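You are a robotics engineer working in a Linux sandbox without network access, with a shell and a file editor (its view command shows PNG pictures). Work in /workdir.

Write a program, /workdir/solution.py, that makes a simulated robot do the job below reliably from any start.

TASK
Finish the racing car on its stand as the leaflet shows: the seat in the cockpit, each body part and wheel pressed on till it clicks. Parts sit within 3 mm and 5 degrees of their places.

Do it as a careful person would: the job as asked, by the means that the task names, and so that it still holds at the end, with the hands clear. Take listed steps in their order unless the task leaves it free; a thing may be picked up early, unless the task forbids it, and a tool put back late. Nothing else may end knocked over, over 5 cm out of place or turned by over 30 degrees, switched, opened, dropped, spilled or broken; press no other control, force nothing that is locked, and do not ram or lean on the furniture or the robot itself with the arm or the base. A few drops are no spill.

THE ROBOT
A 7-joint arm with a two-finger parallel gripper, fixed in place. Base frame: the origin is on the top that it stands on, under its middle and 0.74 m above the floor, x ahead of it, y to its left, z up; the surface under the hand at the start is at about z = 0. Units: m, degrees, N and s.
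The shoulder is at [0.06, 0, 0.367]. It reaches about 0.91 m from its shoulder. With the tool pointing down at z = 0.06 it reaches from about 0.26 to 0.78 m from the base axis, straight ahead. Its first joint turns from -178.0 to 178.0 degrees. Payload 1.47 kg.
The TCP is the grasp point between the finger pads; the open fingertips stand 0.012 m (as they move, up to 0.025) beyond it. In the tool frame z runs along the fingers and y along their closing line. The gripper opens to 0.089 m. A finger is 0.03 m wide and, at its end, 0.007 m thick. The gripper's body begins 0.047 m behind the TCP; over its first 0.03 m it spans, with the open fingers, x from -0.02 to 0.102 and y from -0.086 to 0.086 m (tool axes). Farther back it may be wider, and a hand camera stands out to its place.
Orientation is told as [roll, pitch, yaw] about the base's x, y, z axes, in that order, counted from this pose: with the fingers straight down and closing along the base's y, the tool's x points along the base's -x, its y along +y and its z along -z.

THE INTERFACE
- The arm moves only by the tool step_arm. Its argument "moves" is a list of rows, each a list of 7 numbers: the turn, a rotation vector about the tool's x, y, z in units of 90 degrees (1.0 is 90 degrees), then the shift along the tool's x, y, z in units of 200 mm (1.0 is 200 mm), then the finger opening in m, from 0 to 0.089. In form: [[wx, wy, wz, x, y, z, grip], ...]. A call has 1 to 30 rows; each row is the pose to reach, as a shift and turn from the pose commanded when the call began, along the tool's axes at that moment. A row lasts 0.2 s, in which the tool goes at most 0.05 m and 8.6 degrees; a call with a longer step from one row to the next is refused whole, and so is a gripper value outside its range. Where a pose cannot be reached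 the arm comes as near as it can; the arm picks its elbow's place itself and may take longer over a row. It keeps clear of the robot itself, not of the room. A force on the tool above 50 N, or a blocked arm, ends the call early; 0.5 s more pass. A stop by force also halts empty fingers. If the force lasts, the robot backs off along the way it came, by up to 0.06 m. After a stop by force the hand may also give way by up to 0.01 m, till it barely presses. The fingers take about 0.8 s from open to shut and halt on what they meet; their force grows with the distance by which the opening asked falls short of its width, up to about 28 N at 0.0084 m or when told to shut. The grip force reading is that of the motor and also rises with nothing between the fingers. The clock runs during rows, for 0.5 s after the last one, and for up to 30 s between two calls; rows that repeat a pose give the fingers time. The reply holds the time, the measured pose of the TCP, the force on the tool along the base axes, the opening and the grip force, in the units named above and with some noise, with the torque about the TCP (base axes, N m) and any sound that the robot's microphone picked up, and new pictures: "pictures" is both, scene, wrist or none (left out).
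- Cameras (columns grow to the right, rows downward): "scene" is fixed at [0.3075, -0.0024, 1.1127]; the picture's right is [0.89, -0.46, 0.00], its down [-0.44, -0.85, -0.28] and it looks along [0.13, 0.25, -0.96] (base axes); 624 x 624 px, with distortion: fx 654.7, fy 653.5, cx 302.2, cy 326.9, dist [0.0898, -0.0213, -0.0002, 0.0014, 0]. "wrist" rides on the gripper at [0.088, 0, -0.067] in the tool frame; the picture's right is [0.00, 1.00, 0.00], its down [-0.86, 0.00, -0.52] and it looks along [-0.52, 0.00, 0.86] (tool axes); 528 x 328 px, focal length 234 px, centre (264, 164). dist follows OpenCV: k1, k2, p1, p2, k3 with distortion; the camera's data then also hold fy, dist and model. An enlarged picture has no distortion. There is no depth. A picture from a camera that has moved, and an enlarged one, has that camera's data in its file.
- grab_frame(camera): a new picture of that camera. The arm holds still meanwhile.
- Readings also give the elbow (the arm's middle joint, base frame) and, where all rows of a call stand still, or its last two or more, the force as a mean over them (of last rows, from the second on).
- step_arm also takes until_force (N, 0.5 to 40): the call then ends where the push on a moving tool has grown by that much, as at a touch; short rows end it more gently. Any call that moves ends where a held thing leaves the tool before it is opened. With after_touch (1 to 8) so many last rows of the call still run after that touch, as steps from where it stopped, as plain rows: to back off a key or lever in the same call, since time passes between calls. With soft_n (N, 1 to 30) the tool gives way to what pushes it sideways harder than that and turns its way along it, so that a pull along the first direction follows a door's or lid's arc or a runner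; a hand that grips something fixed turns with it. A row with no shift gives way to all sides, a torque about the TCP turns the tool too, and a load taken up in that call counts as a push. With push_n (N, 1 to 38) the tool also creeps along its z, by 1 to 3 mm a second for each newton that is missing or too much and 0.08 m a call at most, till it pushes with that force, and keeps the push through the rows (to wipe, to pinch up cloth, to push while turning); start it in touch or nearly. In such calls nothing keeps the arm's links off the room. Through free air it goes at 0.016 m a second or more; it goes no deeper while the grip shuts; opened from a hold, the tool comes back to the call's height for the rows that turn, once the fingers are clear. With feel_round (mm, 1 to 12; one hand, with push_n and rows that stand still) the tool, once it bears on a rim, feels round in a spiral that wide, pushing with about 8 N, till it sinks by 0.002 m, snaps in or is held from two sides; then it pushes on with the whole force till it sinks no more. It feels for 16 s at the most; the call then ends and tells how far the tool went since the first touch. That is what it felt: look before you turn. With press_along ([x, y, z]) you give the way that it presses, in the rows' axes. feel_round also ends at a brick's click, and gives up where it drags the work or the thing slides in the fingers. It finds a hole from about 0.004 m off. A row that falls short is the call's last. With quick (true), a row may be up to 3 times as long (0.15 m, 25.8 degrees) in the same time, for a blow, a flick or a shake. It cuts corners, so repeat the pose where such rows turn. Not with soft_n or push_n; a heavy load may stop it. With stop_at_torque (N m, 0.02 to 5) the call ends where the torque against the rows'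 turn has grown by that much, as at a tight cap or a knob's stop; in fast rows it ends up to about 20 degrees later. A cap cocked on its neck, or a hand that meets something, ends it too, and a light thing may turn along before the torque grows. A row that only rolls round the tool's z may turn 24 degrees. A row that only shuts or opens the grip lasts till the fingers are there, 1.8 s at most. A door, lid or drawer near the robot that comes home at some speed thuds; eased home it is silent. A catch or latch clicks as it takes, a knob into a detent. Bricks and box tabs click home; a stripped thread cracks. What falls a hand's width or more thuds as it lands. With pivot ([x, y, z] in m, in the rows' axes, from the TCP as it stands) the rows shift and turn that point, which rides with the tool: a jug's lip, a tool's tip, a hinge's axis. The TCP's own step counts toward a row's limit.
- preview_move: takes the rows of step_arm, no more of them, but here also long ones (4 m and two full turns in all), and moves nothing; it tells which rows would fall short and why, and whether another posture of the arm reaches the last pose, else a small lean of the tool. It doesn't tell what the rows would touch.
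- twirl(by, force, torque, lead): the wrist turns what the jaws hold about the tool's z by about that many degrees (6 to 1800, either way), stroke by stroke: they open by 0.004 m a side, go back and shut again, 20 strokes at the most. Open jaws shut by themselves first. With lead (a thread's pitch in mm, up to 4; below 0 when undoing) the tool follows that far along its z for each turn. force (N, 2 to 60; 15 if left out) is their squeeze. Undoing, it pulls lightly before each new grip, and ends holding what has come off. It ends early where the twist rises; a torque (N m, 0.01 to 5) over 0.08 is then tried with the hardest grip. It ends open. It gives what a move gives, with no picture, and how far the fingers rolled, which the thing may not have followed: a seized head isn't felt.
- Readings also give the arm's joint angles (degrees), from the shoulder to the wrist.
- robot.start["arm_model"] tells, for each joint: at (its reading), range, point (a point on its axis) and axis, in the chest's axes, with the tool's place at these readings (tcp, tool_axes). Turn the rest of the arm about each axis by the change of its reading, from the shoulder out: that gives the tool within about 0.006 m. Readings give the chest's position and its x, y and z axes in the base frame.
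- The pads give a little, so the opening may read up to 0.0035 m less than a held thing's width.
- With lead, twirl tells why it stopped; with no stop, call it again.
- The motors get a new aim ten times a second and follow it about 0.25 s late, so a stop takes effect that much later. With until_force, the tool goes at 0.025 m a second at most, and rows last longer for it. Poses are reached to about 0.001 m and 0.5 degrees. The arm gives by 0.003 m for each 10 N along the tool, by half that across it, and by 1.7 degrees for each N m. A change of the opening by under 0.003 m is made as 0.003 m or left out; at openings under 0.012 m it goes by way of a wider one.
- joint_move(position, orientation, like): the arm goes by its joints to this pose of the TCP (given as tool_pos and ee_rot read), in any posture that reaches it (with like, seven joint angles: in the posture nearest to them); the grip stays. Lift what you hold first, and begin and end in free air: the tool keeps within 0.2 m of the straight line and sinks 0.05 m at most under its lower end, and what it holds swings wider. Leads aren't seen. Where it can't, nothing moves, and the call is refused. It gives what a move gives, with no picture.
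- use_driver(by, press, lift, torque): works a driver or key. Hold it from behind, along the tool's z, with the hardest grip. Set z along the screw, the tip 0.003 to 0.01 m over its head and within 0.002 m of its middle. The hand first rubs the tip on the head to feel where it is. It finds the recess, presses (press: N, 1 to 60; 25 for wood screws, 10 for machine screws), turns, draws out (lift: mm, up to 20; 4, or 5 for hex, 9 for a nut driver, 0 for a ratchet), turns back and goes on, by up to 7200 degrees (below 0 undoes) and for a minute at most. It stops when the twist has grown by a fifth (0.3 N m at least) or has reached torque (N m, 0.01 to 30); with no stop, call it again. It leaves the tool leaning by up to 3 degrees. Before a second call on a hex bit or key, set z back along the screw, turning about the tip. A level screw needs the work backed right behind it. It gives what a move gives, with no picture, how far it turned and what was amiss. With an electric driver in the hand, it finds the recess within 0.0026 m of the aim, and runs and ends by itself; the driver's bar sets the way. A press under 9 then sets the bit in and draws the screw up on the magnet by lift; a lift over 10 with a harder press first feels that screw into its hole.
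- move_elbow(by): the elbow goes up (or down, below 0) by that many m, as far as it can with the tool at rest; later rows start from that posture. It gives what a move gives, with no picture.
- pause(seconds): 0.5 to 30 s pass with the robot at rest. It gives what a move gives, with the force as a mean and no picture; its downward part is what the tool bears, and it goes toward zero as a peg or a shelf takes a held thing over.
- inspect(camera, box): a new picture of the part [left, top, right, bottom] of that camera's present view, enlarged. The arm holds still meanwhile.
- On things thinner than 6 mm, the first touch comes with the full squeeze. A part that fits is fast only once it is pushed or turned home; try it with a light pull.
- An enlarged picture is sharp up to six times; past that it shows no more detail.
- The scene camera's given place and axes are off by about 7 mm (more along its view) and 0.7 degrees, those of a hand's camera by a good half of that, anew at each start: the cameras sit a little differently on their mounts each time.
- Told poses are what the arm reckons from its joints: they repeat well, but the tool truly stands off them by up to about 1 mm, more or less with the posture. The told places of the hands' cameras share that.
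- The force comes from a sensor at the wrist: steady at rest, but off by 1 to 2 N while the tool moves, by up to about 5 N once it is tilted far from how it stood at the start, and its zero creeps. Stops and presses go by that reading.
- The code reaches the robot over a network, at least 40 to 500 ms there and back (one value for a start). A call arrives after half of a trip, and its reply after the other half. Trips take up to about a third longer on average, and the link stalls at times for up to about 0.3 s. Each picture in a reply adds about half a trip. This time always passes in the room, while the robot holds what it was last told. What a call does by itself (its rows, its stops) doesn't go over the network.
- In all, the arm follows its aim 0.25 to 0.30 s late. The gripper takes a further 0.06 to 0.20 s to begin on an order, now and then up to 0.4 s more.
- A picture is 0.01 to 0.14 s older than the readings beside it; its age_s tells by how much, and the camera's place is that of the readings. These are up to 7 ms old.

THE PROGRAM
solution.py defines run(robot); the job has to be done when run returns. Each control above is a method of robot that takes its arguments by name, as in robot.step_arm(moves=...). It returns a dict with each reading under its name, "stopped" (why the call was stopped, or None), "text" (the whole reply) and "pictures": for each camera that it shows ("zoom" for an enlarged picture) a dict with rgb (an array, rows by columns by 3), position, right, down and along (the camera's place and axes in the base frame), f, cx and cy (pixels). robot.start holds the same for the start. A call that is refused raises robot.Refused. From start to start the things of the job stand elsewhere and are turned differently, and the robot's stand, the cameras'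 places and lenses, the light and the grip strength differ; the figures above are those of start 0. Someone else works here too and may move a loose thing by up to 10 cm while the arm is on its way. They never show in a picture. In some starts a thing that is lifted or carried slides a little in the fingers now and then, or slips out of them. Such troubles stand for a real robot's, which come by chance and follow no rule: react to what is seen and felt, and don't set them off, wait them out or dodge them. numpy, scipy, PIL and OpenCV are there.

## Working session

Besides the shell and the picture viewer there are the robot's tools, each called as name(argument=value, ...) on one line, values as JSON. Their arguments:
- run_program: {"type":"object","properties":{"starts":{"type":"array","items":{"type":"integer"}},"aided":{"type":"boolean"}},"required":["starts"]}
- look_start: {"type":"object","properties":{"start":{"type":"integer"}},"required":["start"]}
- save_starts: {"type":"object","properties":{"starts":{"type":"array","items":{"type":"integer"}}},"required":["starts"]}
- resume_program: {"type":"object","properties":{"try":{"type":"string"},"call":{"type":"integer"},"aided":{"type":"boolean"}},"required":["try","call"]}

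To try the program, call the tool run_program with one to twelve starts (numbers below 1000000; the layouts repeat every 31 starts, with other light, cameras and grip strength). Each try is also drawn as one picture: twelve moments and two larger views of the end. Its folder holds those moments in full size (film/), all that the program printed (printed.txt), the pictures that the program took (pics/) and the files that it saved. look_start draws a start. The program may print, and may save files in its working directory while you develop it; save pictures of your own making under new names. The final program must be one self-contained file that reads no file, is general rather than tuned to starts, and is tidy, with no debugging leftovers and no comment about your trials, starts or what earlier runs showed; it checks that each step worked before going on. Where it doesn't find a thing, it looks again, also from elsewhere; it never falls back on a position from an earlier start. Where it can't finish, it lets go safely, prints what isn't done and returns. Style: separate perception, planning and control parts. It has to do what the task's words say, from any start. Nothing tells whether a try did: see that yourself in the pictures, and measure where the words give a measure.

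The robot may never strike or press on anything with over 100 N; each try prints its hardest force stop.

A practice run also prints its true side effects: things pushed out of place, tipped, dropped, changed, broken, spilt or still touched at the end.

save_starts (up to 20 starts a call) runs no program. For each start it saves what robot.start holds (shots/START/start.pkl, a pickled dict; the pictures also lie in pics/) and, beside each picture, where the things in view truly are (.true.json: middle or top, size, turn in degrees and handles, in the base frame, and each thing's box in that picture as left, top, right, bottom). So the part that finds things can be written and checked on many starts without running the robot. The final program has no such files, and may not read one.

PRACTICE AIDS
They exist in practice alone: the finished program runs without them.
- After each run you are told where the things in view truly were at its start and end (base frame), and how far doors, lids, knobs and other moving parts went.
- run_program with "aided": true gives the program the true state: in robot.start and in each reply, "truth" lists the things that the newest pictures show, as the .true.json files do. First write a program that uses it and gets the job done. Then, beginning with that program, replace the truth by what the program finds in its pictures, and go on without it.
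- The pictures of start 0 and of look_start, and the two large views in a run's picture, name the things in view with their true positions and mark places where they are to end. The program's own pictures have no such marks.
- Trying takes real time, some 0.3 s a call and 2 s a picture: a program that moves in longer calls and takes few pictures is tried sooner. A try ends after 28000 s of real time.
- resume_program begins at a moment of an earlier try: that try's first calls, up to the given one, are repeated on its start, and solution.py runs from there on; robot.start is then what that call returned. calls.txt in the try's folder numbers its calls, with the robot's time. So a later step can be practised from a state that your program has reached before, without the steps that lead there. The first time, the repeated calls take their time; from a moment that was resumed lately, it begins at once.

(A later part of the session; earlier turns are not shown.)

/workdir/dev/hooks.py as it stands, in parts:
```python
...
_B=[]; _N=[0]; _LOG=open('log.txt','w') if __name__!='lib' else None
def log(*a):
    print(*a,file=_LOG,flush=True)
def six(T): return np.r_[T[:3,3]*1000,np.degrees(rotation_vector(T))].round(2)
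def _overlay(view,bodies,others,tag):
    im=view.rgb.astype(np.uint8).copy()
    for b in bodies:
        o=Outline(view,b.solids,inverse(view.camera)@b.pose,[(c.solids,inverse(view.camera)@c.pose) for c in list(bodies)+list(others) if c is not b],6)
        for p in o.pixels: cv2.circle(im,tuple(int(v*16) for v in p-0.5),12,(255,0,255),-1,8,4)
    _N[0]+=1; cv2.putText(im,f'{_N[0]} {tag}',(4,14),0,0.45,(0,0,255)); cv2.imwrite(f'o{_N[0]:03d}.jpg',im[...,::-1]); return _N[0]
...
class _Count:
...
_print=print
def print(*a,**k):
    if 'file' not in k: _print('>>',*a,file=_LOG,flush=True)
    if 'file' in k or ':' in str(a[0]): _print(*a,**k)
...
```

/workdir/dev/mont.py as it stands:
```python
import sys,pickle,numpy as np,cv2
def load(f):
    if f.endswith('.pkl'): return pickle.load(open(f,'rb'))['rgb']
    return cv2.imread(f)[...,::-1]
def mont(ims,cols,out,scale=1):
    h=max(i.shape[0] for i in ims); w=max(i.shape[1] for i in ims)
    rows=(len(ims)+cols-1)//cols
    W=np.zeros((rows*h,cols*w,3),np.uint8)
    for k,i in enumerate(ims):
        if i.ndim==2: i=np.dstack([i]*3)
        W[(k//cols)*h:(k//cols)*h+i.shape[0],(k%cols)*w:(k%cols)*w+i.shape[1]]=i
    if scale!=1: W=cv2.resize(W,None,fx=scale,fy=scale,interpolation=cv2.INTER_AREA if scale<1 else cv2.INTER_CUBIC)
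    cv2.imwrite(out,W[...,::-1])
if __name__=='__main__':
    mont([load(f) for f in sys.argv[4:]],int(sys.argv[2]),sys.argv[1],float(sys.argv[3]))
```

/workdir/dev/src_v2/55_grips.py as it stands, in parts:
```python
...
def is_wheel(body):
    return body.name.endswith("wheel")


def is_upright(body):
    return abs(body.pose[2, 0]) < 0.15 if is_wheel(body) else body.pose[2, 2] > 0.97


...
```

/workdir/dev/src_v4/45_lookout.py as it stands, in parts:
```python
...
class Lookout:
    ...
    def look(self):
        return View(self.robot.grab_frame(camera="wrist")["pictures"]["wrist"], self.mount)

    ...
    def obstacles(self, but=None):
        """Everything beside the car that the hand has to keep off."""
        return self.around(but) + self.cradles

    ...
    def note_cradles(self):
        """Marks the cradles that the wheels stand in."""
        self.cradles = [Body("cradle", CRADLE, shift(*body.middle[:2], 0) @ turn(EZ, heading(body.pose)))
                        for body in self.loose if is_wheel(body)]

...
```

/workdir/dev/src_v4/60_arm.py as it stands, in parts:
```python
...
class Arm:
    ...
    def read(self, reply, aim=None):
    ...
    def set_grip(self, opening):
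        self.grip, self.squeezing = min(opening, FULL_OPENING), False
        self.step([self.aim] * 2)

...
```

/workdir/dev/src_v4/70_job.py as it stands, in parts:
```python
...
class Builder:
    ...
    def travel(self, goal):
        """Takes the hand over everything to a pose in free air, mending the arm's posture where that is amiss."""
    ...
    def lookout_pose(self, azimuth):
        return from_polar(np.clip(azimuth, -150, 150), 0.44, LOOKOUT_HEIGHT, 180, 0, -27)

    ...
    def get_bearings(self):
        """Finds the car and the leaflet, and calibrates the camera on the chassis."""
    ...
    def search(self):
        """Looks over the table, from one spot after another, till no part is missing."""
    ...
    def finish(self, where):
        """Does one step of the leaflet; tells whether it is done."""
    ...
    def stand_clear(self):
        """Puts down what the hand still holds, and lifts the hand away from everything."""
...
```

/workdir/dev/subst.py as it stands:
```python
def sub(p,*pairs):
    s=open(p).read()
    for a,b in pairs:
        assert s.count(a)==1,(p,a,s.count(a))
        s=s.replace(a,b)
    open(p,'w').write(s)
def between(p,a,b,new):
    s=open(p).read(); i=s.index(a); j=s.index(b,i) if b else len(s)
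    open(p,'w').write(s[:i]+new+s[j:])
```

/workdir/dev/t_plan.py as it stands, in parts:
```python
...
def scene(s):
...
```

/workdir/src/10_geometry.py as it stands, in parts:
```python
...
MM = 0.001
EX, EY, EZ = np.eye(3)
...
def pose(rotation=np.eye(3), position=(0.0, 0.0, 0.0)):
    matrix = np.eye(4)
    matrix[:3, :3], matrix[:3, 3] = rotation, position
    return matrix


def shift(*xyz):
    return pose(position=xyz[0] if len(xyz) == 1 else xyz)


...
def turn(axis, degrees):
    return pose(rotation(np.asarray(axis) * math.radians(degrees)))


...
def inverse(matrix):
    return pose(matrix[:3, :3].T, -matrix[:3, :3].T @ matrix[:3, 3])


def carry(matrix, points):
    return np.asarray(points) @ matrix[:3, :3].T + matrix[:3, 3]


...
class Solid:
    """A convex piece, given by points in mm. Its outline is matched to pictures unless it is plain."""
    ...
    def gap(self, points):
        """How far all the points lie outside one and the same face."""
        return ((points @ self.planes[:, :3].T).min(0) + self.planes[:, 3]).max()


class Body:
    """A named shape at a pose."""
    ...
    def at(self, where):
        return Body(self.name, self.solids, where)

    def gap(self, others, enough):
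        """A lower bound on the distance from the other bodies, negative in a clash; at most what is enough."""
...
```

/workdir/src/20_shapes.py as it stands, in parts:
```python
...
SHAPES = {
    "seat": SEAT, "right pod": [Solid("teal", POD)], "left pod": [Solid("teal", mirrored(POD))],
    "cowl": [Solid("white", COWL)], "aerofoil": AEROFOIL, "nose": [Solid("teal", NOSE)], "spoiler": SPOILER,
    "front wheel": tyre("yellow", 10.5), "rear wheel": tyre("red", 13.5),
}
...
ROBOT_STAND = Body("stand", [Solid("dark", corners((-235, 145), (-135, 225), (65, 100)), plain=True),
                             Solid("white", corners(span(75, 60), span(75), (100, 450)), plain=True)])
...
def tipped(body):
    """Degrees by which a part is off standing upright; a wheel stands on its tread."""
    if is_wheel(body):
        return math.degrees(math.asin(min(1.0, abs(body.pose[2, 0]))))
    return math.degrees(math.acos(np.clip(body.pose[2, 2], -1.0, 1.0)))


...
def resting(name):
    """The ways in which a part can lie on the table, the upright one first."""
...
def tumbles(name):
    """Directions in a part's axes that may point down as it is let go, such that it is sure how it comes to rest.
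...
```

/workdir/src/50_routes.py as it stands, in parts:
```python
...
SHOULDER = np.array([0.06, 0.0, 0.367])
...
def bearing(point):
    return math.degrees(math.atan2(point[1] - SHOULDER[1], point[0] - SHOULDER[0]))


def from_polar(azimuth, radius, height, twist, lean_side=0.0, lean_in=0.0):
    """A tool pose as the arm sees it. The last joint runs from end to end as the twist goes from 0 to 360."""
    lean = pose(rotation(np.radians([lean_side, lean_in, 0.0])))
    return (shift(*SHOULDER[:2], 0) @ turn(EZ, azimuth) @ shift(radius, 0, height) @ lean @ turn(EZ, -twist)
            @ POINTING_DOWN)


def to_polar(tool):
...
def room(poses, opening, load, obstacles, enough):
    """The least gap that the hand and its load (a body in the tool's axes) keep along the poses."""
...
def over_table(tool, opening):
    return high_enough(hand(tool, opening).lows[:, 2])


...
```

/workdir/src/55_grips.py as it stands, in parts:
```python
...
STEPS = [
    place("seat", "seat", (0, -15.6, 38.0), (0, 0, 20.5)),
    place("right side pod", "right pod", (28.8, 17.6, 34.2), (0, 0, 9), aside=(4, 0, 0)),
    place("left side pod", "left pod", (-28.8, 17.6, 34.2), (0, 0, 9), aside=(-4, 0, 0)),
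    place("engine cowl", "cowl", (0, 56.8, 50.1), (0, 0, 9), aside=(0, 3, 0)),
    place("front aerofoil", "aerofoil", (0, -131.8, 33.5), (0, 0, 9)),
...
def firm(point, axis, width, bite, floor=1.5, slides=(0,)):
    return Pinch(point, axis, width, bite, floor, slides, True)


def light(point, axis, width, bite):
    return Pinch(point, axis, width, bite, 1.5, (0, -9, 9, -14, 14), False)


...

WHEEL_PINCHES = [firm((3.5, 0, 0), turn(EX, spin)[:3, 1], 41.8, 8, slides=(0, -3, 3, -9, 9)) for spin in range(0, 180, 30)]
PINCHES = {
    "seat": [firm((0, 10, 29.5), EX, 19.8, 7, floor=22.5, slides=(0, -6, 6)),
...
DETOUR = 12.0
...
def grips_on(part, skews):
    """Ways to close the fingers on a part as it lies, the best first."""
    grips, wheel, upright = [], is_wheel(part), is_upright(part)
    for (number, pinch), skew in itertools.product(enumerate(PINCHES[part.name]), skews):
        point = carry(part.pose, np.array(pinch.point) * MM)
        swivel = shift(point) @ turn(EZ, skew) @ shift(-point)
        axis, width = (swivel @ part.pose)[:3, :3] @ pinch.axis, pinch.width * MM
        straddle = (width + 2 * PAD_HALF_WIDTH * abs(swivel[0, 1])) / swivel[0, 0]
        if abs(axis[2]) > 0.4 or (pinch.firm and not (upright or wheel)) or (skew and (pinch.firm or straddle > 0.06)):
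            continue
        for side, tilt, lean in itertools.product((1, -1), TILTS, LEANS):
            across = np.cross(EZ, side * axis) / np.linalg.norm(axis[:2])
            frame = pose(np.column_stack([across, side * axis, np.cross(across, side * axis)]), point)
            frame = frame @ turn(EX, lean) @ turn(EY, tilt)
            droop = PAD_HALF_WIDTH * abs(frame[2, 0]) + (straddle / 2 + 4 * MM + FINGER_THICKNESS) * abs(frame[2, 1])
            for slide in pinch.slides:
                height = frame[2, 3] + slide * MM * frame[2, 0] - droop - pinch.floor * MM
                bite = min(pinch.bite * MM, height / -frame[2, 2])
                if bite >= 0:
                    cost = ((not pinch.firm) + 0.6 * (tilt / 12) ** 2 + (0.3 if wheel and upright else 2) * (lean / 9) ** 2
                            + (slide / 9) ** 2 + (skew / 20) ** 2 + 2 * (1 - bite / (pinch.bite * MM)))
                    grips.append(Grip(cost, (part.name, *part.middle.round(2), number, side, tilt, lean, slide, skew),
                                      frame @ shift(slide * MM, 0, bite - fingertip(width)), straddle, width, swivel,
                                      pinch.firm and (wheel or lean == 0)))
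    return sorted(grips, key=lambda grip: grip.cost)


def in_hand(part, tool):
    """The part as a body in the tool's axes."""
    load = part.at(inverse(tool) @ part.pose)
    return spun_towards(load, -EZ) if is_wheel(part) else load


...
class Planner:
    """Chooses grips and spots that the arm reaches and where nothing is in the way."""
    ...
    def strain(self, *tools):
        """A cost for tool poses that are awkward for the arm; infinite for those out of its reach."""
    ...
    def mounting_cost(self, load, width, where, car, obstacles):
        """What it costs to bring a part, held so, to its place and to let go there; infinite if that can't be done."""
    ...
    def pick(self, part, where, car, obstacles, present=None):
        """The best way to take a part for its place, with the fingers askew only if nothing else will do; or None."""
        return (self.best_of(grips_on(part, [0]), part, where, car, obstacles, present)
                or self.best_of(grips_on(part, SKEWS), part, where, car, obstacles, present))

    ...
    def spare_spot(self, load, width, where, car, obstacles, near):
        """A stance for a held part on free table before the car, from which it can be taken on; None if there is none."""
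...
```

```bash
cd /workdir/dev && cat > t_tipped.py <<'P'
from t_plan import *
st=pickle.load(open('../shots/0/start.pkl','rb')); P=Planner(st); car,leaf,loose=scene(0); seen=set()
for w in STEPS:
    if w.part not in seen and w.part!='left pod':
        seen.add(w.part); t0=time.time(); tumbles(w.part); print(w.part,np.bincount(tumbles(w.part)[1]),f'{time.time()-t0:.1f}s')
        for i,r in enumerate(resting(w.part)):
            if i==0: continue
            for yaw in (0,100):
                t0=time.time(); b=r.at(car.pose@shift(0.16,-0.1,0)@turn(EZ,yaw)@r.pose); obs=[leaf,ROBOT_STAND]
                k=P.pick(b,w,car,obs); msg='NONE'
                if k:
                    ld=in_hand(b.at(k.grip.swivel@b.pose),k.grip.tool); msg=str(k.grip.key[4:])
                    if k.grip.firm and P.mounting_cost(ld,k.grip.width,w,car,obs)<DETOUR: msg+=' direct'
                    else:
                        s=P.spare_spot(ld,k.grip.width,w,car,obs,b.middle)
                        msg+=' NOSPOT' if s is None else f' -> tipped {tipped(s.rest):.0f} fall {s.fall:.0f} polar {to_polar(s.tool).round(2)}'
                print('  ',i,(-r.pose[2,:3]).round(1),yaw,msg,f'{time.time()-t0:.1f}s')
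    car=Body('chassis',car.solids+[Solid(x.stuff,carry(w.pose,x.points)/MM,x.plain) for x in SHAPES[w.part]],car.pose)
P
python3 t_tipped.py
```

```text
seat [105 189 189 154 156] 0.1s
   1 [ 1. -0. -0.] 0 (3, -1, -12, 0, 14, 0) -> tipped 0 fall 22 polar [ 21.24   0.53   0.03 290.44 -51.96  20.74] 0.9s
   1 [ 1. -0. -0.] 100 (3, -1, -12, 0, 14, 0) -> tipped 0 fall 22 polar [ 21.24   0.53   0.03 290.44 -51.96  20.74] 1.0s
   2 [-1. -0. -0.] 0 (3, 1, -12, 0, 14, 0) -> tipped 0 fall 18 polar [ 18.2    0.52   0.03 286.98 -56.54  19.36] 0.8s
   2 [-1. -0. -0.] 100 (3, 1, -12, 0, 14, 0) -> tipped 0 fall 18 polar [ 18.2    0.52   0.03 286.98 -56.54  19.36] 1.0s
   3 [-0.  1. -0.] 0 (1, 1, -12, 0, 0, 0) -> tipped 0 fall 13 polar [ 16.66   0.54   0.03 286.21 -62.21  18.86] 1.5s
   3 [-0.  1. -0.] 100 (2, 1, -12, 9, 9, 0) -> tipped 0 fall 19 polar [ 17.04   0.54   0.03 277.75 -58.51   8.46] 1.6s
   4 [-0.  -0.7  0.7] 0 (2, -1, -24, 0, 0, 0) -> tipped 0 fall 47 polar [ 18.3    0.52   0.03 285.06 -58.79  19.8 ] 1.8s
   4 [-0.  -0.7  0.7] 100 (2, -1, -24, 0, 0, 0) -> tipped 0 fall 47 polar [ 18.3    0.52   0.03 285.06 -58.79  19.8 ] 1.5s
right pod [230 182 226 191  22] 0.2s
   1 [-1.  0.  0.] 0 (1, 1, 0, 0, 9, 0) -> tipped 0 fall 31 polar [ 12.65   0.56   0.03 284.52 -60.57  12.98] 1.1s
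   1 [-1.  0.  0.] 100 (1, 1, 0, 0, 9, 0) -> tipped 0 fall 31 polar [ 12.65   0.56   0.03 284.52 -60.57  12.98] 1.2s
   2 [-0.   0.1  1. ] 0 (1, 1, -12, 0, 9, 0) -> tipped 93 fall 22 polar [ 24.11   0.54   0.03 293.76 -48.21  22.05] 4.4s
   2 [-0.   0.1  1. ] 100 (1, -1, -12, 0, 0, 0) -> tipped 93 fall 16 polar [ 17.39   0.54   0.03 286.84 -57.49  17.6 ] 4.4s
   3 [1. 0. 0.] 0 (1, -1, -12, 0, 0, 0) -> tipped 0 fall 36 polar [ 14.55   0.51   0.03 104.07  43.08 -11.55] 0.8s
   3 [1. 0. 0.] 100 (1, -1, -12, 0, 0, 0) -> tipped 0 fall 36 polar [ 14.55   0.51   0.03 104.07  43.08 -11.55] 0.9s
   4 [-0. -1. -0.] 0 (4, -1, -12, 0, 0, 0) -> tipped 0 fall 18 polar [ 18.66   0.55   0.03 288.59 -57.    19.28] 1.9s
   4 [-0. -1. -0.] 100 (4, -1, -12, 0, 0, 0) -> tipped 0 fall 18 polar [ 18.66   0.55   0.03 288.59 -57.    19.28] 1.9s
cowl [222 246 246 116   1   1] 0.2s
   1 [1. 0. 0.] 0 (5, 1, 0, 0, 0, 0) -> tipped 0 fall 33 polar [ 14.88   0.49   0.04 332.47  48.19  30.47] 1.7s
   1 [1. 0. 0.] 100 (5, -1, 0, 0, 0, 0) -> tipped 0 fall 33 polar [ 14.88   0.49   0.04 152.47  48.19  30.47] 1.5s
   2 [-1.  0.  0.] 0 (4, 1, 0, 0, 0, 0) -> tipped 0 fall 34 polar [ 12.97   0.46   0.04 326.75  48.53  28.46] 1.6s
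   2 [-1.  0.  0.] 100 (4, 1, 0, 0, 0, 0) -> tipped 0 fall 34 polar [ 12.97   0.46   0.04 326.75  48.53  28.46] 1.4s
   3 [-0.   0.3  0.9] 0 (1, 1, -24, 0, 0, 0) -> tipped 0 fall 65 polar [ 14.06   0.54   0.09 286.1  -69.19  17.91] 2.7s
   3 [-0.   0.3  0.9] 100 (1, -1, 24, 0, 0, 0) -> tipped 0 fall 65 polar [ 19.21   0.49   0.09 111.25 -67.31  24.05] 2.0s
   4 [0.5 0.3 0.8] 0 NONE 0.0s
   4 [0.5 0.3 0.8] 100 NONE 0.0s
   5 [-0.5  0.3  0.8] 0 NONE 0.0s
   5 [-0.5  0.3  0.8] 100 NONE 0.0s
aerofoil [257 299  70] 0.0s
   1 [-0.  -0.1  1. ] 0 (3, 1, 36, -9, 14, 0) -> tipped 0 fall 72 polar [ 12.17   0.47   0.09 269.5   71.22  -4.88] 1.2s
   1 [-0.  -0.1  1. ] 100 (2, 1, -36, 0, -9, 0) -> tipped 0 fall 66 polar [ 15.12   0.51   0.09 283.8  -75.09  19.74] 1.7s
   2 [-0.  1. -0.] 0 (4, -1, 0, 0, 0, 0) -> tipped 0 fall 29 polar [ 11.55   0.49   0.03 141.11  52.53  32.33] 1.6s
   2 [-0.  1. -0.] 100 (4, 1, 0, 0, 0, 0) -> tipped 0 fall 29 polar [ 11.55   0.49   0.03 321.11  52.53  32.33] 1.5s
nose [235 274  97 100] 0.2s
   1 [-0.  -0.1  1. ] 0 (2, -1, -36, 0, -9, 0) -> tipped 0 fall 63 polar [ 16.85   0.51   0.08 285.96 -73.61  21.96] 1.8s
   1 [-0.  -0.1  1. ] 100 (1, -1, -36, 0, -14, 0) -> tipped 0 fall 63 polar [ 11.55   0.53   0.05 280.66 -75.33  15.07] 1.8s
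   2 [ 1.  -0.1  0.1] 0 (6, 1, 0, 0, 0, 0) -> tipped 0 fall 34 polar [  6.06   0.46   0.03 316.44  48.36  30.67] 1.6s
   2 [ 1.  -0.1  0.1] 100 (6, -1, 0, 0, 0, 0) -> tipped 0 fall 34 polar [  6.06   0.46   0.03 136.44  48.36  30.67] 1.3s
   3 [-1.  -0.1  0.1] 0 (5, 1, 0, 0, 0, 0) -> tipped 0 fall 32 polar [  6.91   0.47   0.04 313.04  45.62  37.17] 1.6s
   3 [-1.  -0.1  0.1] 100 (5, 1, 0, 0, 0, 0) -> tipped 0 fall 32 polar [  6.91   0.47   0.04 313.04  45.62  37.17] 1.5s
spoiler [122 281 294  75  33  33] 0.1s
   1 [-0.   1.  -0.2] 0 (1, 1, -12, 0, 0, 0) -> tipped 0 fall 0 polar [ 16.57   0.54   0.04 286.57 -63.23  18.81] 1.6s
   1 [-0.   1.  -0.2] 100 (1, 1, -12, 9, 0, 0) -> tipped 0 fall 0 polar [30.06  0.51  0.04 67.47 60.13 27.5 ] 1.5s
   2 [-0.  -1.  -0.1] 0 (2, -1, -12, 0, 0, 0) -> tipped 0 fall 18 polar [21.4   0.54  0.03 66.34 52.34 22.83] 1.6s
   2 [-0.  -1.  -0.1] 100 (2, -1, -12, 0, 0, 0) -> tipped 0 fall 18 polar [21.4   0.54  0.03 66.34 52.34 22.83] 1.3s
   3 [-0.  -0.1  1. ] 0 (2, -1, -12, 0, 0, 0) -> tipped 87 fall 24 polar [ 23.86   0.54   0.03 293.56 -47.76  21.35] 4.6s
   3 [-0.  -0.1  1. ] 100 (2, -1, -12, 0, 0, 0) -> tipped 87 fall 24 polar [ 23.86   0.54   0.03 293.56 -47.76  21.35] 4.3s
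   4 [ 1. -0. -0.] 0 (4, -1, -24, 0, 0, 0) -> tipped 0 fall 0 polar [ 16.66   0.54   0.04 286.66 -63.23  18.92] 1.4s
   4 [ 1. -0. -0.] 100 (4, -1, -24, 0, 0, 0) -> tipped 0 fall 0 polar [ 16.66   0.54   0.04 286.66 -63.23  18.92] 1.5s
   5 [-1. -0. -0.] 0 (3, -1, 12, 0, 0, 0) -> tipped 0 fall 25 polar [ 21.04   0.49   0.06 110.87 -49.13  19.03] 0.9s
   5 [-1. -0. -0.] 100 (3, 1, -24, 0, 0, 0) -> tipped 0 fall 0 polar [ 16.65   0.54   0.04 286.65 -63.23  18.91] 1.5s
front wheel [  1 331 327] 0.1s
   1 [ 1. -0. -0.] 0 NONE 1.7s
   1 [ 1. -0. -0.] 100 NONE 1.7s
   2 [-1. -0. -0.] 0 (4, 1, 36, -9, 3, 0) direct 4.3s
   2 [-1. -0. -0.] 100 (0, -1, 36, 9, 3, 0) direct 4.2s
rear wheel [  1 261 263] 0.0s
   1 [ 1. -0. -0.] 0 (0, -1, -24, 0, 3, 0) -> tipped 0 fall 0 polar [ 14.14   0.54   0.03 284.14 -64.    16.13] 3.3s
   1 [ 1. -0. -0.] 100 (4, -1, -24, 0, 3, 0) -> tipped 0 fall 0 polar [ 14.14   0.54   0.03 284.14 -64.    16.13] 3.3s
   2 [-1. -0. -0.] 0 (4, -1, 48, 0, 3, 0) direct 6.3s
   2 [-1. -0. -0.] 100 (0, 1, 48, 0, 3, 0) direct 6.2s
```

```bash
cd /workdir && python3 - <<'P'
exec(open('dev/subst.py').read())
sub('src/55_grips.py',('''WHEEL_PINCHES = [firm((3.5, 0, 0), turn(EX, spin)[:3, 1], 41.8, 8, slides=(0, -3, 3, -9, 9)) for spin in range(0, 180, 30)]
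''','''DIAMETERS = [turn(EX, spin)[:3, 1] for spin in range(0, 180, 30)]
WHEEL_PINCHES = ([firm((3.5, 0, 0), axis, 41.8, 8, slides=(0, -3, 3, -9, 9)) for axis in DIAMETERS]
                 + [light((-7, 0, 0), axis, 41.8, 10) for axis in DIAMETERS[::2]])
'''),("abs(axis[2]) > 0.4","abs(axis[2]) > 0.55"))
P
cat > dev/e7.py <<'P'

# drop every part several times on free table, at a random slant, and see whether it is got back into a firm grip
import zlib
def rest_of(b):
    d=-b.pose[2,:3]; r=[-x.pose[2,:3]@d for x in resting(b.name)]
    return 0 if is_upright(b) else int(np.argmax(r))
def run(robot):
    _B.append(_Count(robot)); B=Builder(_B[0]); arm,eyes=B.arm,B.eyes
    rng=np.random.default_rng(zlib.crc32(robot.start['pictures']['wrist']['rgb'].tobytes())+SEED)
    B.get_bearings(); B.search(); eyes.note_cradles(); story=[]
    global print
    P0=print
    def print(*a,**k):
        if 'file' in k: return _print(*a,**k)
        log('>>',*a); story.append('!'+str(a[0]).split(': ')[-1].replace('the fingers ','').replace('it has ','').replace(' ','_'))
    co=B.close_on
    def close_on(part,pick):
        story.append(f'{rest_of(part)}' if part.name==cur[0] else f'({part.name})'); log('  close_on',pick.grip.key[4:],pick.grip.width)
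        try: co(part,pick)
        finally: log('   opening',arm.opening)
    B.close_on=close_on; cur=[None]
    def drop(where):
        load=B.held.load; wheel=is_wheel(load)
        for _ in range(200):
            spot=carry(eyes.car.pose,[rng.uniform(-XR,XR),rng.uniform(*YR),0])
            sl=SLANT if not wheel else 60
            g=from_polar(bearing(spot),math.dist(spot[:2],SHOULDER[:2]),0.2,rng.uniform(60,300),*rng.uniform(-sl,sl,2))
            g=shift(0,0,(rng.uniform(*HEIGHT) if not wheel else 0.012)-load.at(g@load.pose).low[2])@g
            b=load.at(g@load.pose); col=b.at(shift(0,0,-b.low[2])@b.pose)
            near=col.gap([eyes.car],0.03)
            if (B.planner.strain(g)<1 and over_table(g,B.held.width+0.03) and room([g],B.held.width+0.03,load,[eyes.car]+eyes.obstacles(),0.01)>=0.01
                and (near<0 if ONCAR else near>=0.03) and col.gap(eyes.obstacles(),0.03)>=0.03): break
        B.travel(g); arm.set_grip(B.held.width+0.03); log('  DROP',load.name,six(inverse(eyes.car.pose)@b.pose))
        eyes.may_be_tipped.add(load.name); B.held,B.last_spot=None,arm.tool[:3,3]
    mount=B.mount
    for where in STEPS:
        cur[0]=where.part; out=[]
        for k in range(K.get(where.part,0),-1,-1):
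            B.mount=drop if k else mount; story.clear(); ok=B.finish(where); out.append(' '.join(story)+('' if ok else ' FAILED'))
            if not ok: break
        if len(out)>1 or not ok: _print(where.title,'|',' | '.join(out[1:] if ok else out))
        if not ok:
            B.stand_clear(); B.travel(B.lookout_pose(bearing(eyes.car.middle))); v=eyes.look(); _overlay(v,[],[],'failed')
            if ONCAR: break
            eyes.to_do=[w for w in eyes.to_do if w is not where]; eyes.cradles+=[b for b in eyes.loose if b.name==where.part and not is_wheel(b)]; eyes.loose=[b for b in eyes.loose if b.name!=where.part or is_wheel(b)]
    B.stand_clear()
SEED,SLANT,HEIGHT,XR,YR,ONCAR=0,50,(0.04,0.09),0.25,(-0.25,0.05),False
K={'seat':3,'right pod':3,'left pod':3,'cowl':4,'aerofoil':4,'nose':4,'spoiler':4,'front wheel':1,'rear wheel':1}
P
dev/build.sh dev/hooks.py dev/e7.py; cd dev; python3 t_tipped.py | grep -A12 -E "^(cowl|front)" | grep -v aerof | head -20
```

```text
cowl [222 246 246 116   1   1] 0.2s
   1 [1. 0. 0.] 0 (5, 1, 0, 0, 0, 0) -> tipped 0 fall 33 polar [ 14.88   0.49   0.04 332.47  48.19  30.47] 1.5s
   1 [1. 0. 0.] 100 (5, -1, 0, 0, 0, 0) -> tipped 0 fall 33 polar [ 14.88   0.49   0.04 152.47  48.19  30.47] 1.5s
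   2 [-1.  0.  0.] 0 (4, 1, 0, 0, 0, 0) -> tipped 0 fall 34 polar [ 12.97   0.46   0.04 326.75  48.53  28.46] 1.7s
   2 [-1.  0.  0.] 100 (4, 1, 0, 0, 0, 0) -> tipped 0 fall 34 polar [ 12.97   0.46   0.04 326.75  48.53  28.46] 1.4s
   3 [-0.   0.3  0.9] 0 (1, 1, -24, 0, 0, 0) -> tipped 0 fall 65 polar [ 14.06   0.54   0.09 286.1  -69.19  17.91] 2.7s
   3 [-0.   0.3  0.9] 100 (1, -1, 24, 0, 0, 0) -> tipped 0 fall 65 polar [ 19.21   0.49   0.09 111.25 -67.31  24.05] 2.1s
   4 [0.5 0.3 0.8] 0 (1, 1, -24, 0, -9, 0) -> tipped 0 fall 65 polar [ 15.04   0.54   0.09 287.05 -67.51  18.66] 1.6s
   4 [0.5 0.3 0.8] 100 (1, 1, -24, -9, 0, 0) -> tipped 0 fall 65 polar [14.26  0.52  0.1  70.67 64.87 25.67] 1.5s
   5 [-0.5  0.3  0.8] 0 (1, -1, 24, 0, 9, 0) -> tipped 0 fall 65 polar [ 20.25   0.49   0.09 112.26 -65.54  24.72] 1.5s
   5 [-0.5  0.3  0.8] 100 (1, 1, -24, 9, 0, 0) -> tipped 0 fall 65 polar [13.26  0.54  0.1  95.83 69.96 -6.03] 1.8s
   1 [-0.  -0.1  1. ] 0 (3, 1, 36, -9, 14, 0) -> tipped 0 fall 72 polar [ 12.17   0.47   0.09 269.5   71.22  -4.88] 1.3s
--
front wheel [  1 331 327] 0.1s
   1 [ 1. -0. -0.] 0 (6, -1, -24, 0, 9, 0) -> tipped 0 fall 0 polar [ 14.45   0.54   0.04 284.45 -63.91  16.47] 4.7s
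   1 [ 1. -0. -0.] 100 (6, -1, -24, 0, 9, 0) -> tipped 0 fall 0 polar [ 14.45   0.54   0.04 284.45 -63.91  16.47] 4.6s
   2 [-1. -0. -0.] 0 (4, 1, 36, -9, 3, 0) direct 4.8s
   2 [-1. -0. -0.] 100 (0, -1, 36, 9, 3, 0) direct 5.8s
rear wheel [  1 261 263] 0.1s
   1 [ 1. -0. -0.] 0 (0, -1, -24, 0, 3, 0) -> tipped 0 fall 0 polar [ 14.14   0.54   0.03 284.14 -64.    16.13] 5.7s
```

run_program(starts=[0,2], aided=true)

```text
start 0: the program ran to its end; ended at 2218 s after 1757 calls; force stops 0; side effects: none; picture: runs/035_start0/film.png
truly, at the start (base frame, m): racing seat middle [0.282, 0.227, 0.018], turned 159.0 degrees; front aerofoil middle [0.491, 0.178, 0.008], turned 61.0 degrees; nose cone middle [0.704, 0.427, 0.009], turned 97.0 degrees; left side pod middle [0.39, 0.102, 0.012], turned 136.0 degrees; right side pod middle [0.493, 0.023, 0.012], turned -93.0 degrees; engine cowl middle [0.056, 0.424, 0.018], turned 122.0 degrees; tail spoiler middle [0.609, 0.129, 0.021], turned -121.0 degrees; yellow-ringed slick tyre middle [0.206, 0.325, 0.024], turned 0.0 degrees; red-ringed slick tyre middle [0.13, 0.325, 0.024], turned 0.0 degrees; yellow-ringed slick tyre middle [0.534, 0.325, 0.024], turned 0.0 degrees; red-ringed slick tyre middle [0.61, 0.325, 0.024], turned 0.0 degrees; car leaflet middle [0.419, 0.538, 0.133], turned -1.0 degrees
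truly, at the end (base frame, m): racing seat middle [0.165, 0.003, 0.016], turned -157.0 degrees; front aerofoil middle [0.505, 0.057, 0.008], turned -30.0 degrees; nose cone middle [0.495, 0.082, 0.02], turned 0.0 degrees; left side pod middle [0.534, 0.079, 0.012], turned 40.0 degrees; right side pod middle [0.465, 0.04, 0.012], turned -101.0 degrees; engine cowl middle [0.487, 0.022, 0.012], turned -32.0 degrees; tail spoiler middle [0.254, -0.003, 0.014], turned -64.0 degrees; yellow-ringed slick tyre middle [0.32, 0.183, 0.05], turned 90.0 degrees; red-ringed slick tyre middle [0.321, 0.359, 0.05], turned 90.0 degrees; yellow-ringed slick tyre middle [0.421, 0.183, 0.05], turned -90.0 degrees; red-ringed slick tyre middle [0.42, 0.359, 0.05], turned -90.0 degrees; car leaflet middle [0.419, 0.538, 0.133], turned -1.0 degrees
seat | 0 | 1 !missed_it 1 !missed_it 1 !missed_it 1 !missed_it 1 !missed_it 1 !missed_it 1 !missed_it 1 0 | !no_grip_is_to_be_had !no_grip_is_to_be_had !no_grip_is_to_be_had !no_grip_is_to_be_had !no_grip_is_to_be_had FAILED
right side pod | 0 !missed_it 0 !been_moved 2 !been_moved !no_grip_is_to_be_had 0 !missed_it !the_arm_can't_go_that_way 0 !missed_it 0 !missed_it 0 !missed_it 0 !missed_it !the_arm_can't_go_that_way 0 !missed_it FAILED
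left side pod | 0 | 0 !been_moved 0 1 !been_moved !no_grip_is_to_be_had 1 !been_moved !no_grip_is_to_be_had 1 !been_moved 1 !missed_it 1 !missed_it 1 !missed_it 1 !missed_it !no_grip_is_to_be_had FAILED
engine cowl | 0 | 0 | 2 1 !no_grip_is_to_be_had 2 !been_moved !no_grip_is_to_be_had !no_grip_is_to_be_had !no_grip_is_to_be_had 2 !been_moved !no_grip_is_to_be_had FAILED
front aerofoil | 0 | 0 | 0 | !been_moved !been_moved !been_moved !been_moved !been_moved !been_moved !been_moved !been_moved !been_moved !been_moved !been_moved !been_moved FAILED
nose cone | 0 0 | 1 1 !missed_it 1 !missed_it 1 1 !been_moved 1 !been_moved 1 !been_moved 1 !been_moved 1 !been_moved 1 !been_moved 1 !been_moved 1 !been_moved FAILED
tail spoiler | 0 | 2 0 | 2 !been_moved 2 !been_moved 2 !been_moved 2 !been_moved 2 !been_moved 2 !been_moved 2 !been_moved 2 !been_moved 2 !been_moved 2 !been_moved 2 !been_moved 2 !been_moved FAILED
right front wheel | 2 2
left front wheel | 2 0
right rear wheel | 0
left rear wheel | 0

start 2: the program crashed; ended at 3019 s after 1952 calls; force stops 0; side effects: none; picture: runs/035_start2/film.png
truly, at the start (base frame, m): racing seat middle [0.19, 0.248, 0.018], turned -37.0 degrees; front aerofoil middle [0.468, 0.084, 0.008], turned -136.0 degrees; nose cone middle [0.5, 0.296, 0.009], turned -62.0 degrees; left side pod middle [0.015, 0.461, 0.012], turned 134.0 degrees; right side pod middle [0.347, 0.178, 0.012], turned -66.0 degrees; engine cowl middle [0.462, 0.2, 0.018], turned 85.0 degrees; tail spoiler middle [0.69, 0.33, 0.021], turned 78.0 degrees; yellow-ringed slick tyre middle [0.156, 0.375, 0.024], turned 0.0 degrees; red-ringed slick tyre middle [0.08, 0.375, 0.024], turned 0.0 degrees; yellow-ringed slick tyre middle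 [0.484, 0.375, 0.024], turned 0.0 degrees; red-ringed slick tyre middle [0.56, 0.375, 0.024], turned 0.0 degrees; car leaflet middle [0.325, 0.563, 0.133], turned 0.0 degrees
truly, at the end (base frame, m): racing seat middle [0.144, 0.057, 0.016], turned -78.0 degrees; front aerofoil middle [0.32, 0.183, 0.041], turned 0.0 degrees; nose cone middle [0.32, 0.225, 0.059], turned 0.0 degrees; left side pod middle [0.381, 0.136, 0.013], turned 132.0 degrees; right side pod middle [0.349, 0.333, 0.046], turned 0.0 degrees; engine cowl middle [0.369, 0.212, 0.01], turned -12.0 degrees; tail spoiler middle [0.32, 0.442, 0.071], turned 0.0 degrees; yellow-ringed slick tyre middle [0.156, 0.375, 0.024], turned 0.0 degrees; red-ringed slick tyre middle [0.08, 0.375, 0.024], turned 0.0 degrees; yellow-ringed slick tyre middle [0.438, 0.227, 0.021], turned 93.0 degrees; red-ringed slick tyre middle [0.56, 0.375, 0.024], turned 0.0 degrees; car leaflet middle [0.325, 0.563, 0.133], turned 0.0 degrees
seat | 0 | 2 0 | 4 0 | !no_grip_is_to_be_had !no_grip_is_to_be_had !no_grip_is_to_be_had !no_grip_is_to_be_had !no_grip_is_to_be_had FAILED
right side pod | 0 !it_slipped_out_of_the_fingers 1 1 1 0 | 2 2 3 0 | 0
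left side pod | 0 | 0 0 | 0 0 | 3 3 3 3 3 3 3 3 3 3 3 3 FAILED
engine cowl | 0 | 0 | 3 !the_arm_can't_go_that_way !the_arm_can't_go_that_way !the_arm_can't_go_that_way !the_arm_can't_go_that_way !the_arm_can't_go_that_way !the_arm_can't_go_that_way !the_arm_can't_go_that_way !the_arm_can't_go_that_way !the_arm_can't_go_that_way !the_arm_can't_go_that_way !the_arm_can't_go_that_way !the_arm_can't_go_that_way FAILED
front aerofoil | 1 0 | 1 0 | 1 0 | 1 0
nose cone | 1 0 | 0 !it_slipped_out_of_the_fingers 0 | 0 | 0
tail spoiler | 1 0 | 1 0 | 1 0 | 2 0
right front wheel | 0 !it_doesn't_come_up_freely 0 | 1 0 !it_doesn't_go_on !it_doesn't_go_on 0 !it_doesn't_go_on !it_doesn't_go_on 0 !it_doesn't_go_on !it_doesn't_go_on 0 !it_doesn't_go_on !it_doesn't_go_on FAILED
Traceback (most recent call last):
  File "solution.py", line 2077, in run
    B.mount=drop if k else mount; story.clear(); ok=B.finish(where); out.append(' '.join(story)+('' if ok else ' FAILED'))
                                                    ~~~~~~~~^^^^^^^
  File "solution.py", line 1991, in g
    try: r=f(self,*a,**k)
           ~^^^^^^^^^^^^^
  File "solution.py", line 1914, in finish
    self.take(where)
    ~~~~~~~~~^^^^^^^
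  File "solution.py", line 1730, in take
    if where.part in eyes.missing():
                     ~~~~~~~~~~~~^^
  File "solution.py", line 856, in missing
    names.remove(body.name)
    ~~~~~~~~~~~~^^^^^^^^^^^
ValueError: list.remove(x): x not in list
```

```bash
cd /workdir && cat > dev/seg.sh <<'P'
#!/bin/bash
# seg.sh run 'part' n [lines]: the log after the n-th drop of a part
f=/workdir/runs/$1/log.txt; l=$(grep -n "DROP $2" $f | sed -n "$3p" | cut -d: -f1)
tail -n +$l $f | grep -v -E "^  (elbow|refine|push)|facing|searched; missing \[\]" | sed -e 's/np.float64//; s/\[0.0, 0.0, 0.0\], //; s/  */ /g; s/\.0,/,/g' | uniq | head -${4:-40} | cut -c1-170
P
chmod +x dev/seg.sh; dev/seg.sh 035_start0 seat 1 36; echo; dev/seg.sh 035_start0 seat 2 8;  dev/seg.sh 035_start2 seat 3 8
```

```text
 DROP seat [ 228.86 -237.59 60.08 -23.87 15.47 102.35]
== seat True call 55 t 63.2
 travel -> [ 4.9 0.44 0.42 180. -0. -27. ] j [31, -29, -22, 137, -18, 45, 13.0] call 58
 rec#16 [0.54, 0.013, 0.015] ('seat', [0.5505, 0.0063, 0.01], -21, -0, 0.69)
 pick seat ((3, 1, -12, 0, 14, 0), (0.0457), False)
 travel -> [ 2.89 0.45 0.11 23.77 -5.81 -10.55] j [16, 18, -12, 141, -12, 11, -143.0] call 65
 fit#17 refine seat sup 0.35 moved [ 0.83 -2.96 -0.26 1.68 2.93 -10.33]
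 rec#18 [0.538, 0.013, 0.01] ('seat', [0.5398, 0.0282, 0.0104], -111.8, 0.01, 0.62)
 pick seat ((3, -1, -12, 0, 9, 0), (0.0457), False)
 travel -> [ -0.98 0.47 0.11 291.23 12.64 -0.55] j [21, 26, -26, 125, 40, 38, 76.0] call 72
 fit#19 refine seat sup 0.99 moved [-0.31 0.41 1.13 5.11 10.32 0.22]
 pick seat ((3, -1, -12, 9, 9, 0), (0.0457), False)
 close_on (3, -1, -12, 9, 9, 0) 0.0317
 fit#20 refine seat sup 1.00 moved [-0.15 0.35 0.66 -0.18 0.91 0.2 ]
 call 79 step_arm {'until_force': 6.0} stopped in row 4: FORCE | force: [0.1, 0, 0.3] / gripper_width: 0.0461
 opening 0.0518
>> seat: the fingers missed it
 pick seat ((3, -1, -12, 9, 14, 0), (0.0457), False)
 travel -> [ -1.68 0.48 0.11 290.44 13.75 2.72] j [5, 25, -12, 122, 29, 41, 83.0] call 85
 fit#21 refine seat sup 0.87 moved [ 0.91 -1.79 -1.27 -6.96 -11.86 -2.09]
 pick seat ((3, -1, -12, 0, 9, 0), (0.0457), False)
 close_on (3, -1, -12, 0, 9, 0) 0.0317
 fit#22 refine seat sup 0.93 moved [ 0.07 0.12 -0.72 -0.87 -2.96 -1.69]
 call 92 step_arm {'until_force': 6.0} stopped in row 5: FORCE | force: [-0.3, 0.1, -0.1] / gripper_width: 0.0461
 opening 0.0518
>> seat: the fingers missed it
 pick seat ((3, -1, -12, 0, 14, 0), (0.0457), False)
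 travel -> [ -1.21 0.46 0.11 294.2 10.79 -5.27] j [7, 20, -9, 133, 34, 26, 83.0] call 97
 fit#23 refine seat sup 1.00 moved [ 0.03 0.45 -0.29 0.26 -0.3 0.23]
 pick seat ((3, -1, -12, 0, 14, 0), (0.0457), False)
 close_on (3, -1, -12, 0, 14, 0) 0.0317
 fit#24 refine seat sup 0.99 moved [-0.02 0.01 0. 0.57 -0.19 -0.03]
 call 104 step_arm {'until_force': 6.0} stopped in row 4: FORCE | force: [0, 0.3, -0.3] / gripper_width: 0.0461
 opening 0.0518
>> seat: the fingers missed it
 pick seat ((3, -1, 0, -18, 14, 0), (0.0457), False)

 DROP seat [-124.83 -215.17 65.78 43.31 31.98 73.29]
== seat True call 215 t 263.2
 travel -> [ 11.2 0.44 0.42 180. -0. -27. ] j [4, -27, 6, 137, 5, 43, -4.0] call 218
 rec#42 [0.168, 0.006, 0.015] ('seat', [0.1583, 0.0186, 0.0158], -18.3, -0.01, 1.0)
 pick seat None
>> seat: no grip is to be had
 travel -> [ 31.55 0.3 0.3 140.31 0. 0. ] j [25, -33, 6, 152, 4, 61, -43.0] call 223
 rec#43 [0.166, 0.009, 0.015] ('seat', [0.1577, 0.0192, 0.0157], 98.1, -0, 1.0)
 DROP seat [ -82.45 -225.51 81.62 -31.5 8.77 115.75]
== seat True call 168 t 242.7
 travel -> [ 33.43 0.44 0.42 180. -0. -27. ] j [-118, 30, 155, 137, -20, 45, 15.0] call 172
 rec#31 [0.143, 0.058, 0.015] ('seat', [0.1271, 0.0536, 0.0159], 89.6, -0.01, 0.98)
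 pick seat None
>> seat: no grip is to be had
 travel -> [ 65.81 0.3 0.3 141.58 0. 0. ] j [-94, 34, 161, 152, -12, 62, -28.0] call 178
 rec#32 [0.153, 0.068, 0.015] ('seat', [0.1267, 0.0543, 0.0158], -142.2, 0.01, 1.0)
```

```bash
cd /workdir/dev && grep -n -E "^ *(78|79|80|91|92|103|104|105)\b" ../runs/035_start0/calls.txt | cut -c1-250; python3 mont.py ../v/a.png 3 0.8 ../runs/035_start0/o0{16,17,18,20,22,24}.jpg; dev=1; ./seg.sh 035_start0 seat 1 200 | grep -E "close_on|stopped|opening" | head -30
```

```text
78:78 95.6 s step_arm
79:79 97.3 s step_arm
80:80 98.5 s step_arm
91:91 109.6 s step_arm
92:92 111.3 s step_arm
103:103 122.2 s step_arm
104:104 123.8 s step_arm
105:105 125.1 s step_arm
 close_on (3, -1, -12, 9, 9, 0) 0.0317
 call 79 step_arm {'until_force': 6.0} stopped in row 4: FORCE | force: [0.1, 0, 0.3] / gripper_width: 0.0461
 opening 0.0518
 close_on (3, -1, -12, 0, 9, 0) 0.0317
 call 92 step_arm {'until_force': 6.0} stopped in row 5: FORCE | force: [-0.3, 0.1, -0.1] / gripper_width: 0.0461
 opening 0.0518
 close_on (3, -1, -12, 0, 14, 0) 0.0317
 call 104 step_arm {'until_force': 6.0} stopped in row 4: FORCE | force: [0, 0.3, -0.3] / gripper_width: 0.0461
 opening 0.0518
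 close_on (3, -1, -12, 0, 9, 20) 0.0317
 call 121 step_arm {'until_force': 6.0} stopped in row 5: FORCE | force: [0, 0, 0.6] / gripper_width: 0.0587
 opening 0.0648
 close_on (3, -1, -12, 0, 9, -20) 0.0317
 call 133 step_arm {'until_force': 6.0} stopped in row 4: FORCE | force: [-0.2, 0, -0.2] / gripper_width: 0.0587
 opening 0.0648
 close_on (3, -1, -12, 0, 14, 20) 0.0317
 opening 0.0598
 close_on (3, -1, -12, 0, 9, 0) 0.0317
 call 165 step_arm {'until_force': 6.0} stopped in row 5: FORCE | force: [-0.2, 0.1, -0.1] / gripper_width: 0.0457
 opening 0.0515
 close_on (3, -1, -12, 0, 14, 0) 0.0317
 opening 0.032
 call 188 step_arm {'until_force': 3.5} stopped in row 17: FORCE | force: [-0.2, 0.1, 0.5] / gripper_width: 0.032
 close_on (0, -1, 0, 0, 0, 0) 0.0198
 opening 0.0202
 close_on (0, 1, 0, 0, 0, 0) 0.056799999999999996
 call 262 step_arm {'until_force': 6.0} stopped in row 4: FORCE | force: [-0.6, 0, 0.4] / gripper_width: 0.0709
 opening 0.0767
 close_on (0, 1, 12, 0, 0, 0) 0.056799999999999996
 opening 0.0709
```

View /workdir/v/a.png

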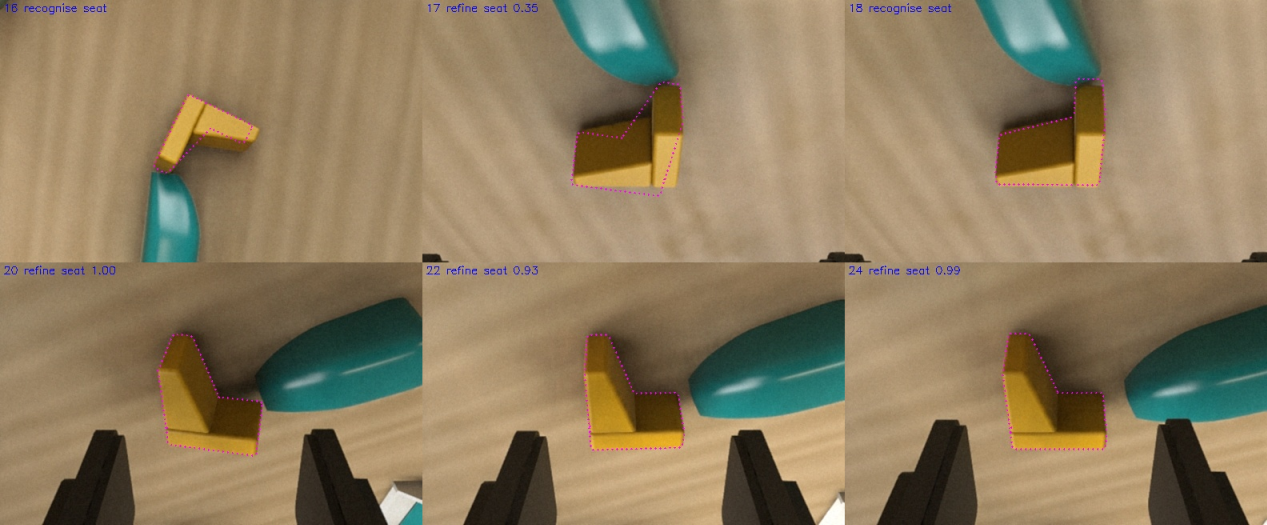

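```bash
cd /workdir/dev && ./seg.sh 035_start0 'right pod' 1 32 | grep -v travel; echo; ./seg.sh 035_start0 'left pod' 2 24| grep -v travel; echo; ./seg.sh 035_start0 'aerofoil' 3 16| grep -v travel; echo;  ./seg.sh 035_start0 'spoiler' 2 16| grep -v travel
```

```text
 DROP aerofoil [ 137.63 -223.51 89.5 17.61 31.13 -70.52]
== front aerofoil True call 855 t 1015.6
 rec#195 [0.495, 0.046, 0.015] ('aerofoil', [0.4976, 0.0644, 0.0135], -22, -0.96, 0.49)
 pick aerofoil ((3, -1, -36, -9, -9, 0), (0.0426), False)
 fit#196 refine aerofoil sup 0.13 moved [-6.19 1.83 0.03 -0.68 -0.7 -0.18]
 rec#197 [0.499, 0.066, 0.009] None
 rec#198 [0.514, 0.043, 0.015] None
 rec#199 [0.153, -0.245, 0.015] None
 rec#200 [0.065, -0.087, 0.015] None
 rec#201 [-0.017, 0.279, 0.015] None
>> front aerofoil: it has been moved
 rec#202 [0.495, 0.046, 0.015] ('aerofoil', [0.4975, 0.0638, 0.0138], -24.1, -0.98, 0.57)
 pick aerofoil ((3, -1, -36, -9, -9, 0), (0.0426), False)

 DROP spoiler [ -59.15 -239.18 80.59 -18.1 37.65 -42.54]
== tail spoiler True call 1328 t 1614.6
 rec#341 [0.25, -0.004, 0.015] ('spoiler', [0.2723, 0.0052, 0.0129], -47.1, 0.02, 0.82)
 pick spoiler ((1, -1, 0, -18, 0, 0), (0.0705), False)
 fit#342 refine spoiler sup 0.81 moved [ 0.76 1.99 -1.51 -1.77 4.82 0.36]
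 pick spoiler ((2, -1, 0, -9, 0, 0), (0.0705), False)
 fit#343 refine spoiler sup 0.72 moved [-0.49 -0.69 0.77 -1.71 4.01 0.01]
 pick spoiler ((2, -1, 0, -9, 0, 0), (0.0705), False)
 close_on (2, -1, 0, -9, 0, 0) 0.0565
 fit#344 refine spoiler sup 0.72 moved [-0.14 0.28 -0.08 1.94 -5.09 -0.07]
 opening 0.0709
>> tail spoiler: it has been moved
 pick spoiler ((2, -1, 0, -9, 0, 0), (0.0705), False)tail: invalid number of lines: ‘+’
tail: invalid number of lines: ‘+’
```

```bash
cd /workdir/dev && grep -n "^==\|DROP" ../runs/035_start0/log.txt | cut -c1-60 | head -24; python3 mont.py ../v/a.png 3 0.8 ../runs/035_start0/o{195,196,202,341,343,344}.jpg
```

```text
41:  DROP seat [ 228.86 -237.59   60.08  -23.87   15.47  102
42:== seat True call 55 t 63.2
171:  DROP seat [-124.83 -215.17   65.78   43.31   31.98   7
172:== seat True call 215 t 263.2
203:== seat False call 245 t 294.9
384:== right side pod False call 411 t 487.5
403:  DROP left pod [-106.97 -127.08   71.42   53.94   21.72
404:== left side pod True call 438 t 522.6
556:== left side pod False call 602 t 694.2
573:  DROP cowl [-124.13 -155.42   63.08  -30.      5.8    4
574:== engine cowl True call 629 t 731.4
589:  DROP cowl [ -67.94 -226.87  103.74    1.66   24.22   8
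590:== engine cowl True call 653 t 761.3
706:== engine cowl False call 782 t 924.0
721:  DROP aerofoil [-136.95 -210.2    86.04  -47.87   21.  
722:== front aerofoil True call 806 t 951.2
739:  DROP aerofoil [-144.79 -177.8    96.01  -36.49   31.05
740:== front aerofoil True call 832 t 986.2
755:  DROP aerofoil [ 137.63 -223.51   89.5    17.61   31.13
756:== front aerofoil True call 855 t 1015.6
915:== front aerofoil False call 1036 t 1182.3
949:  DROP nose [ 114.84    2.54   74.11  -39.36  -40.79 -12
950:== nose cone True call 1086 t 1252.3
1111:== nose cone False call 1252 t 1510.0
```

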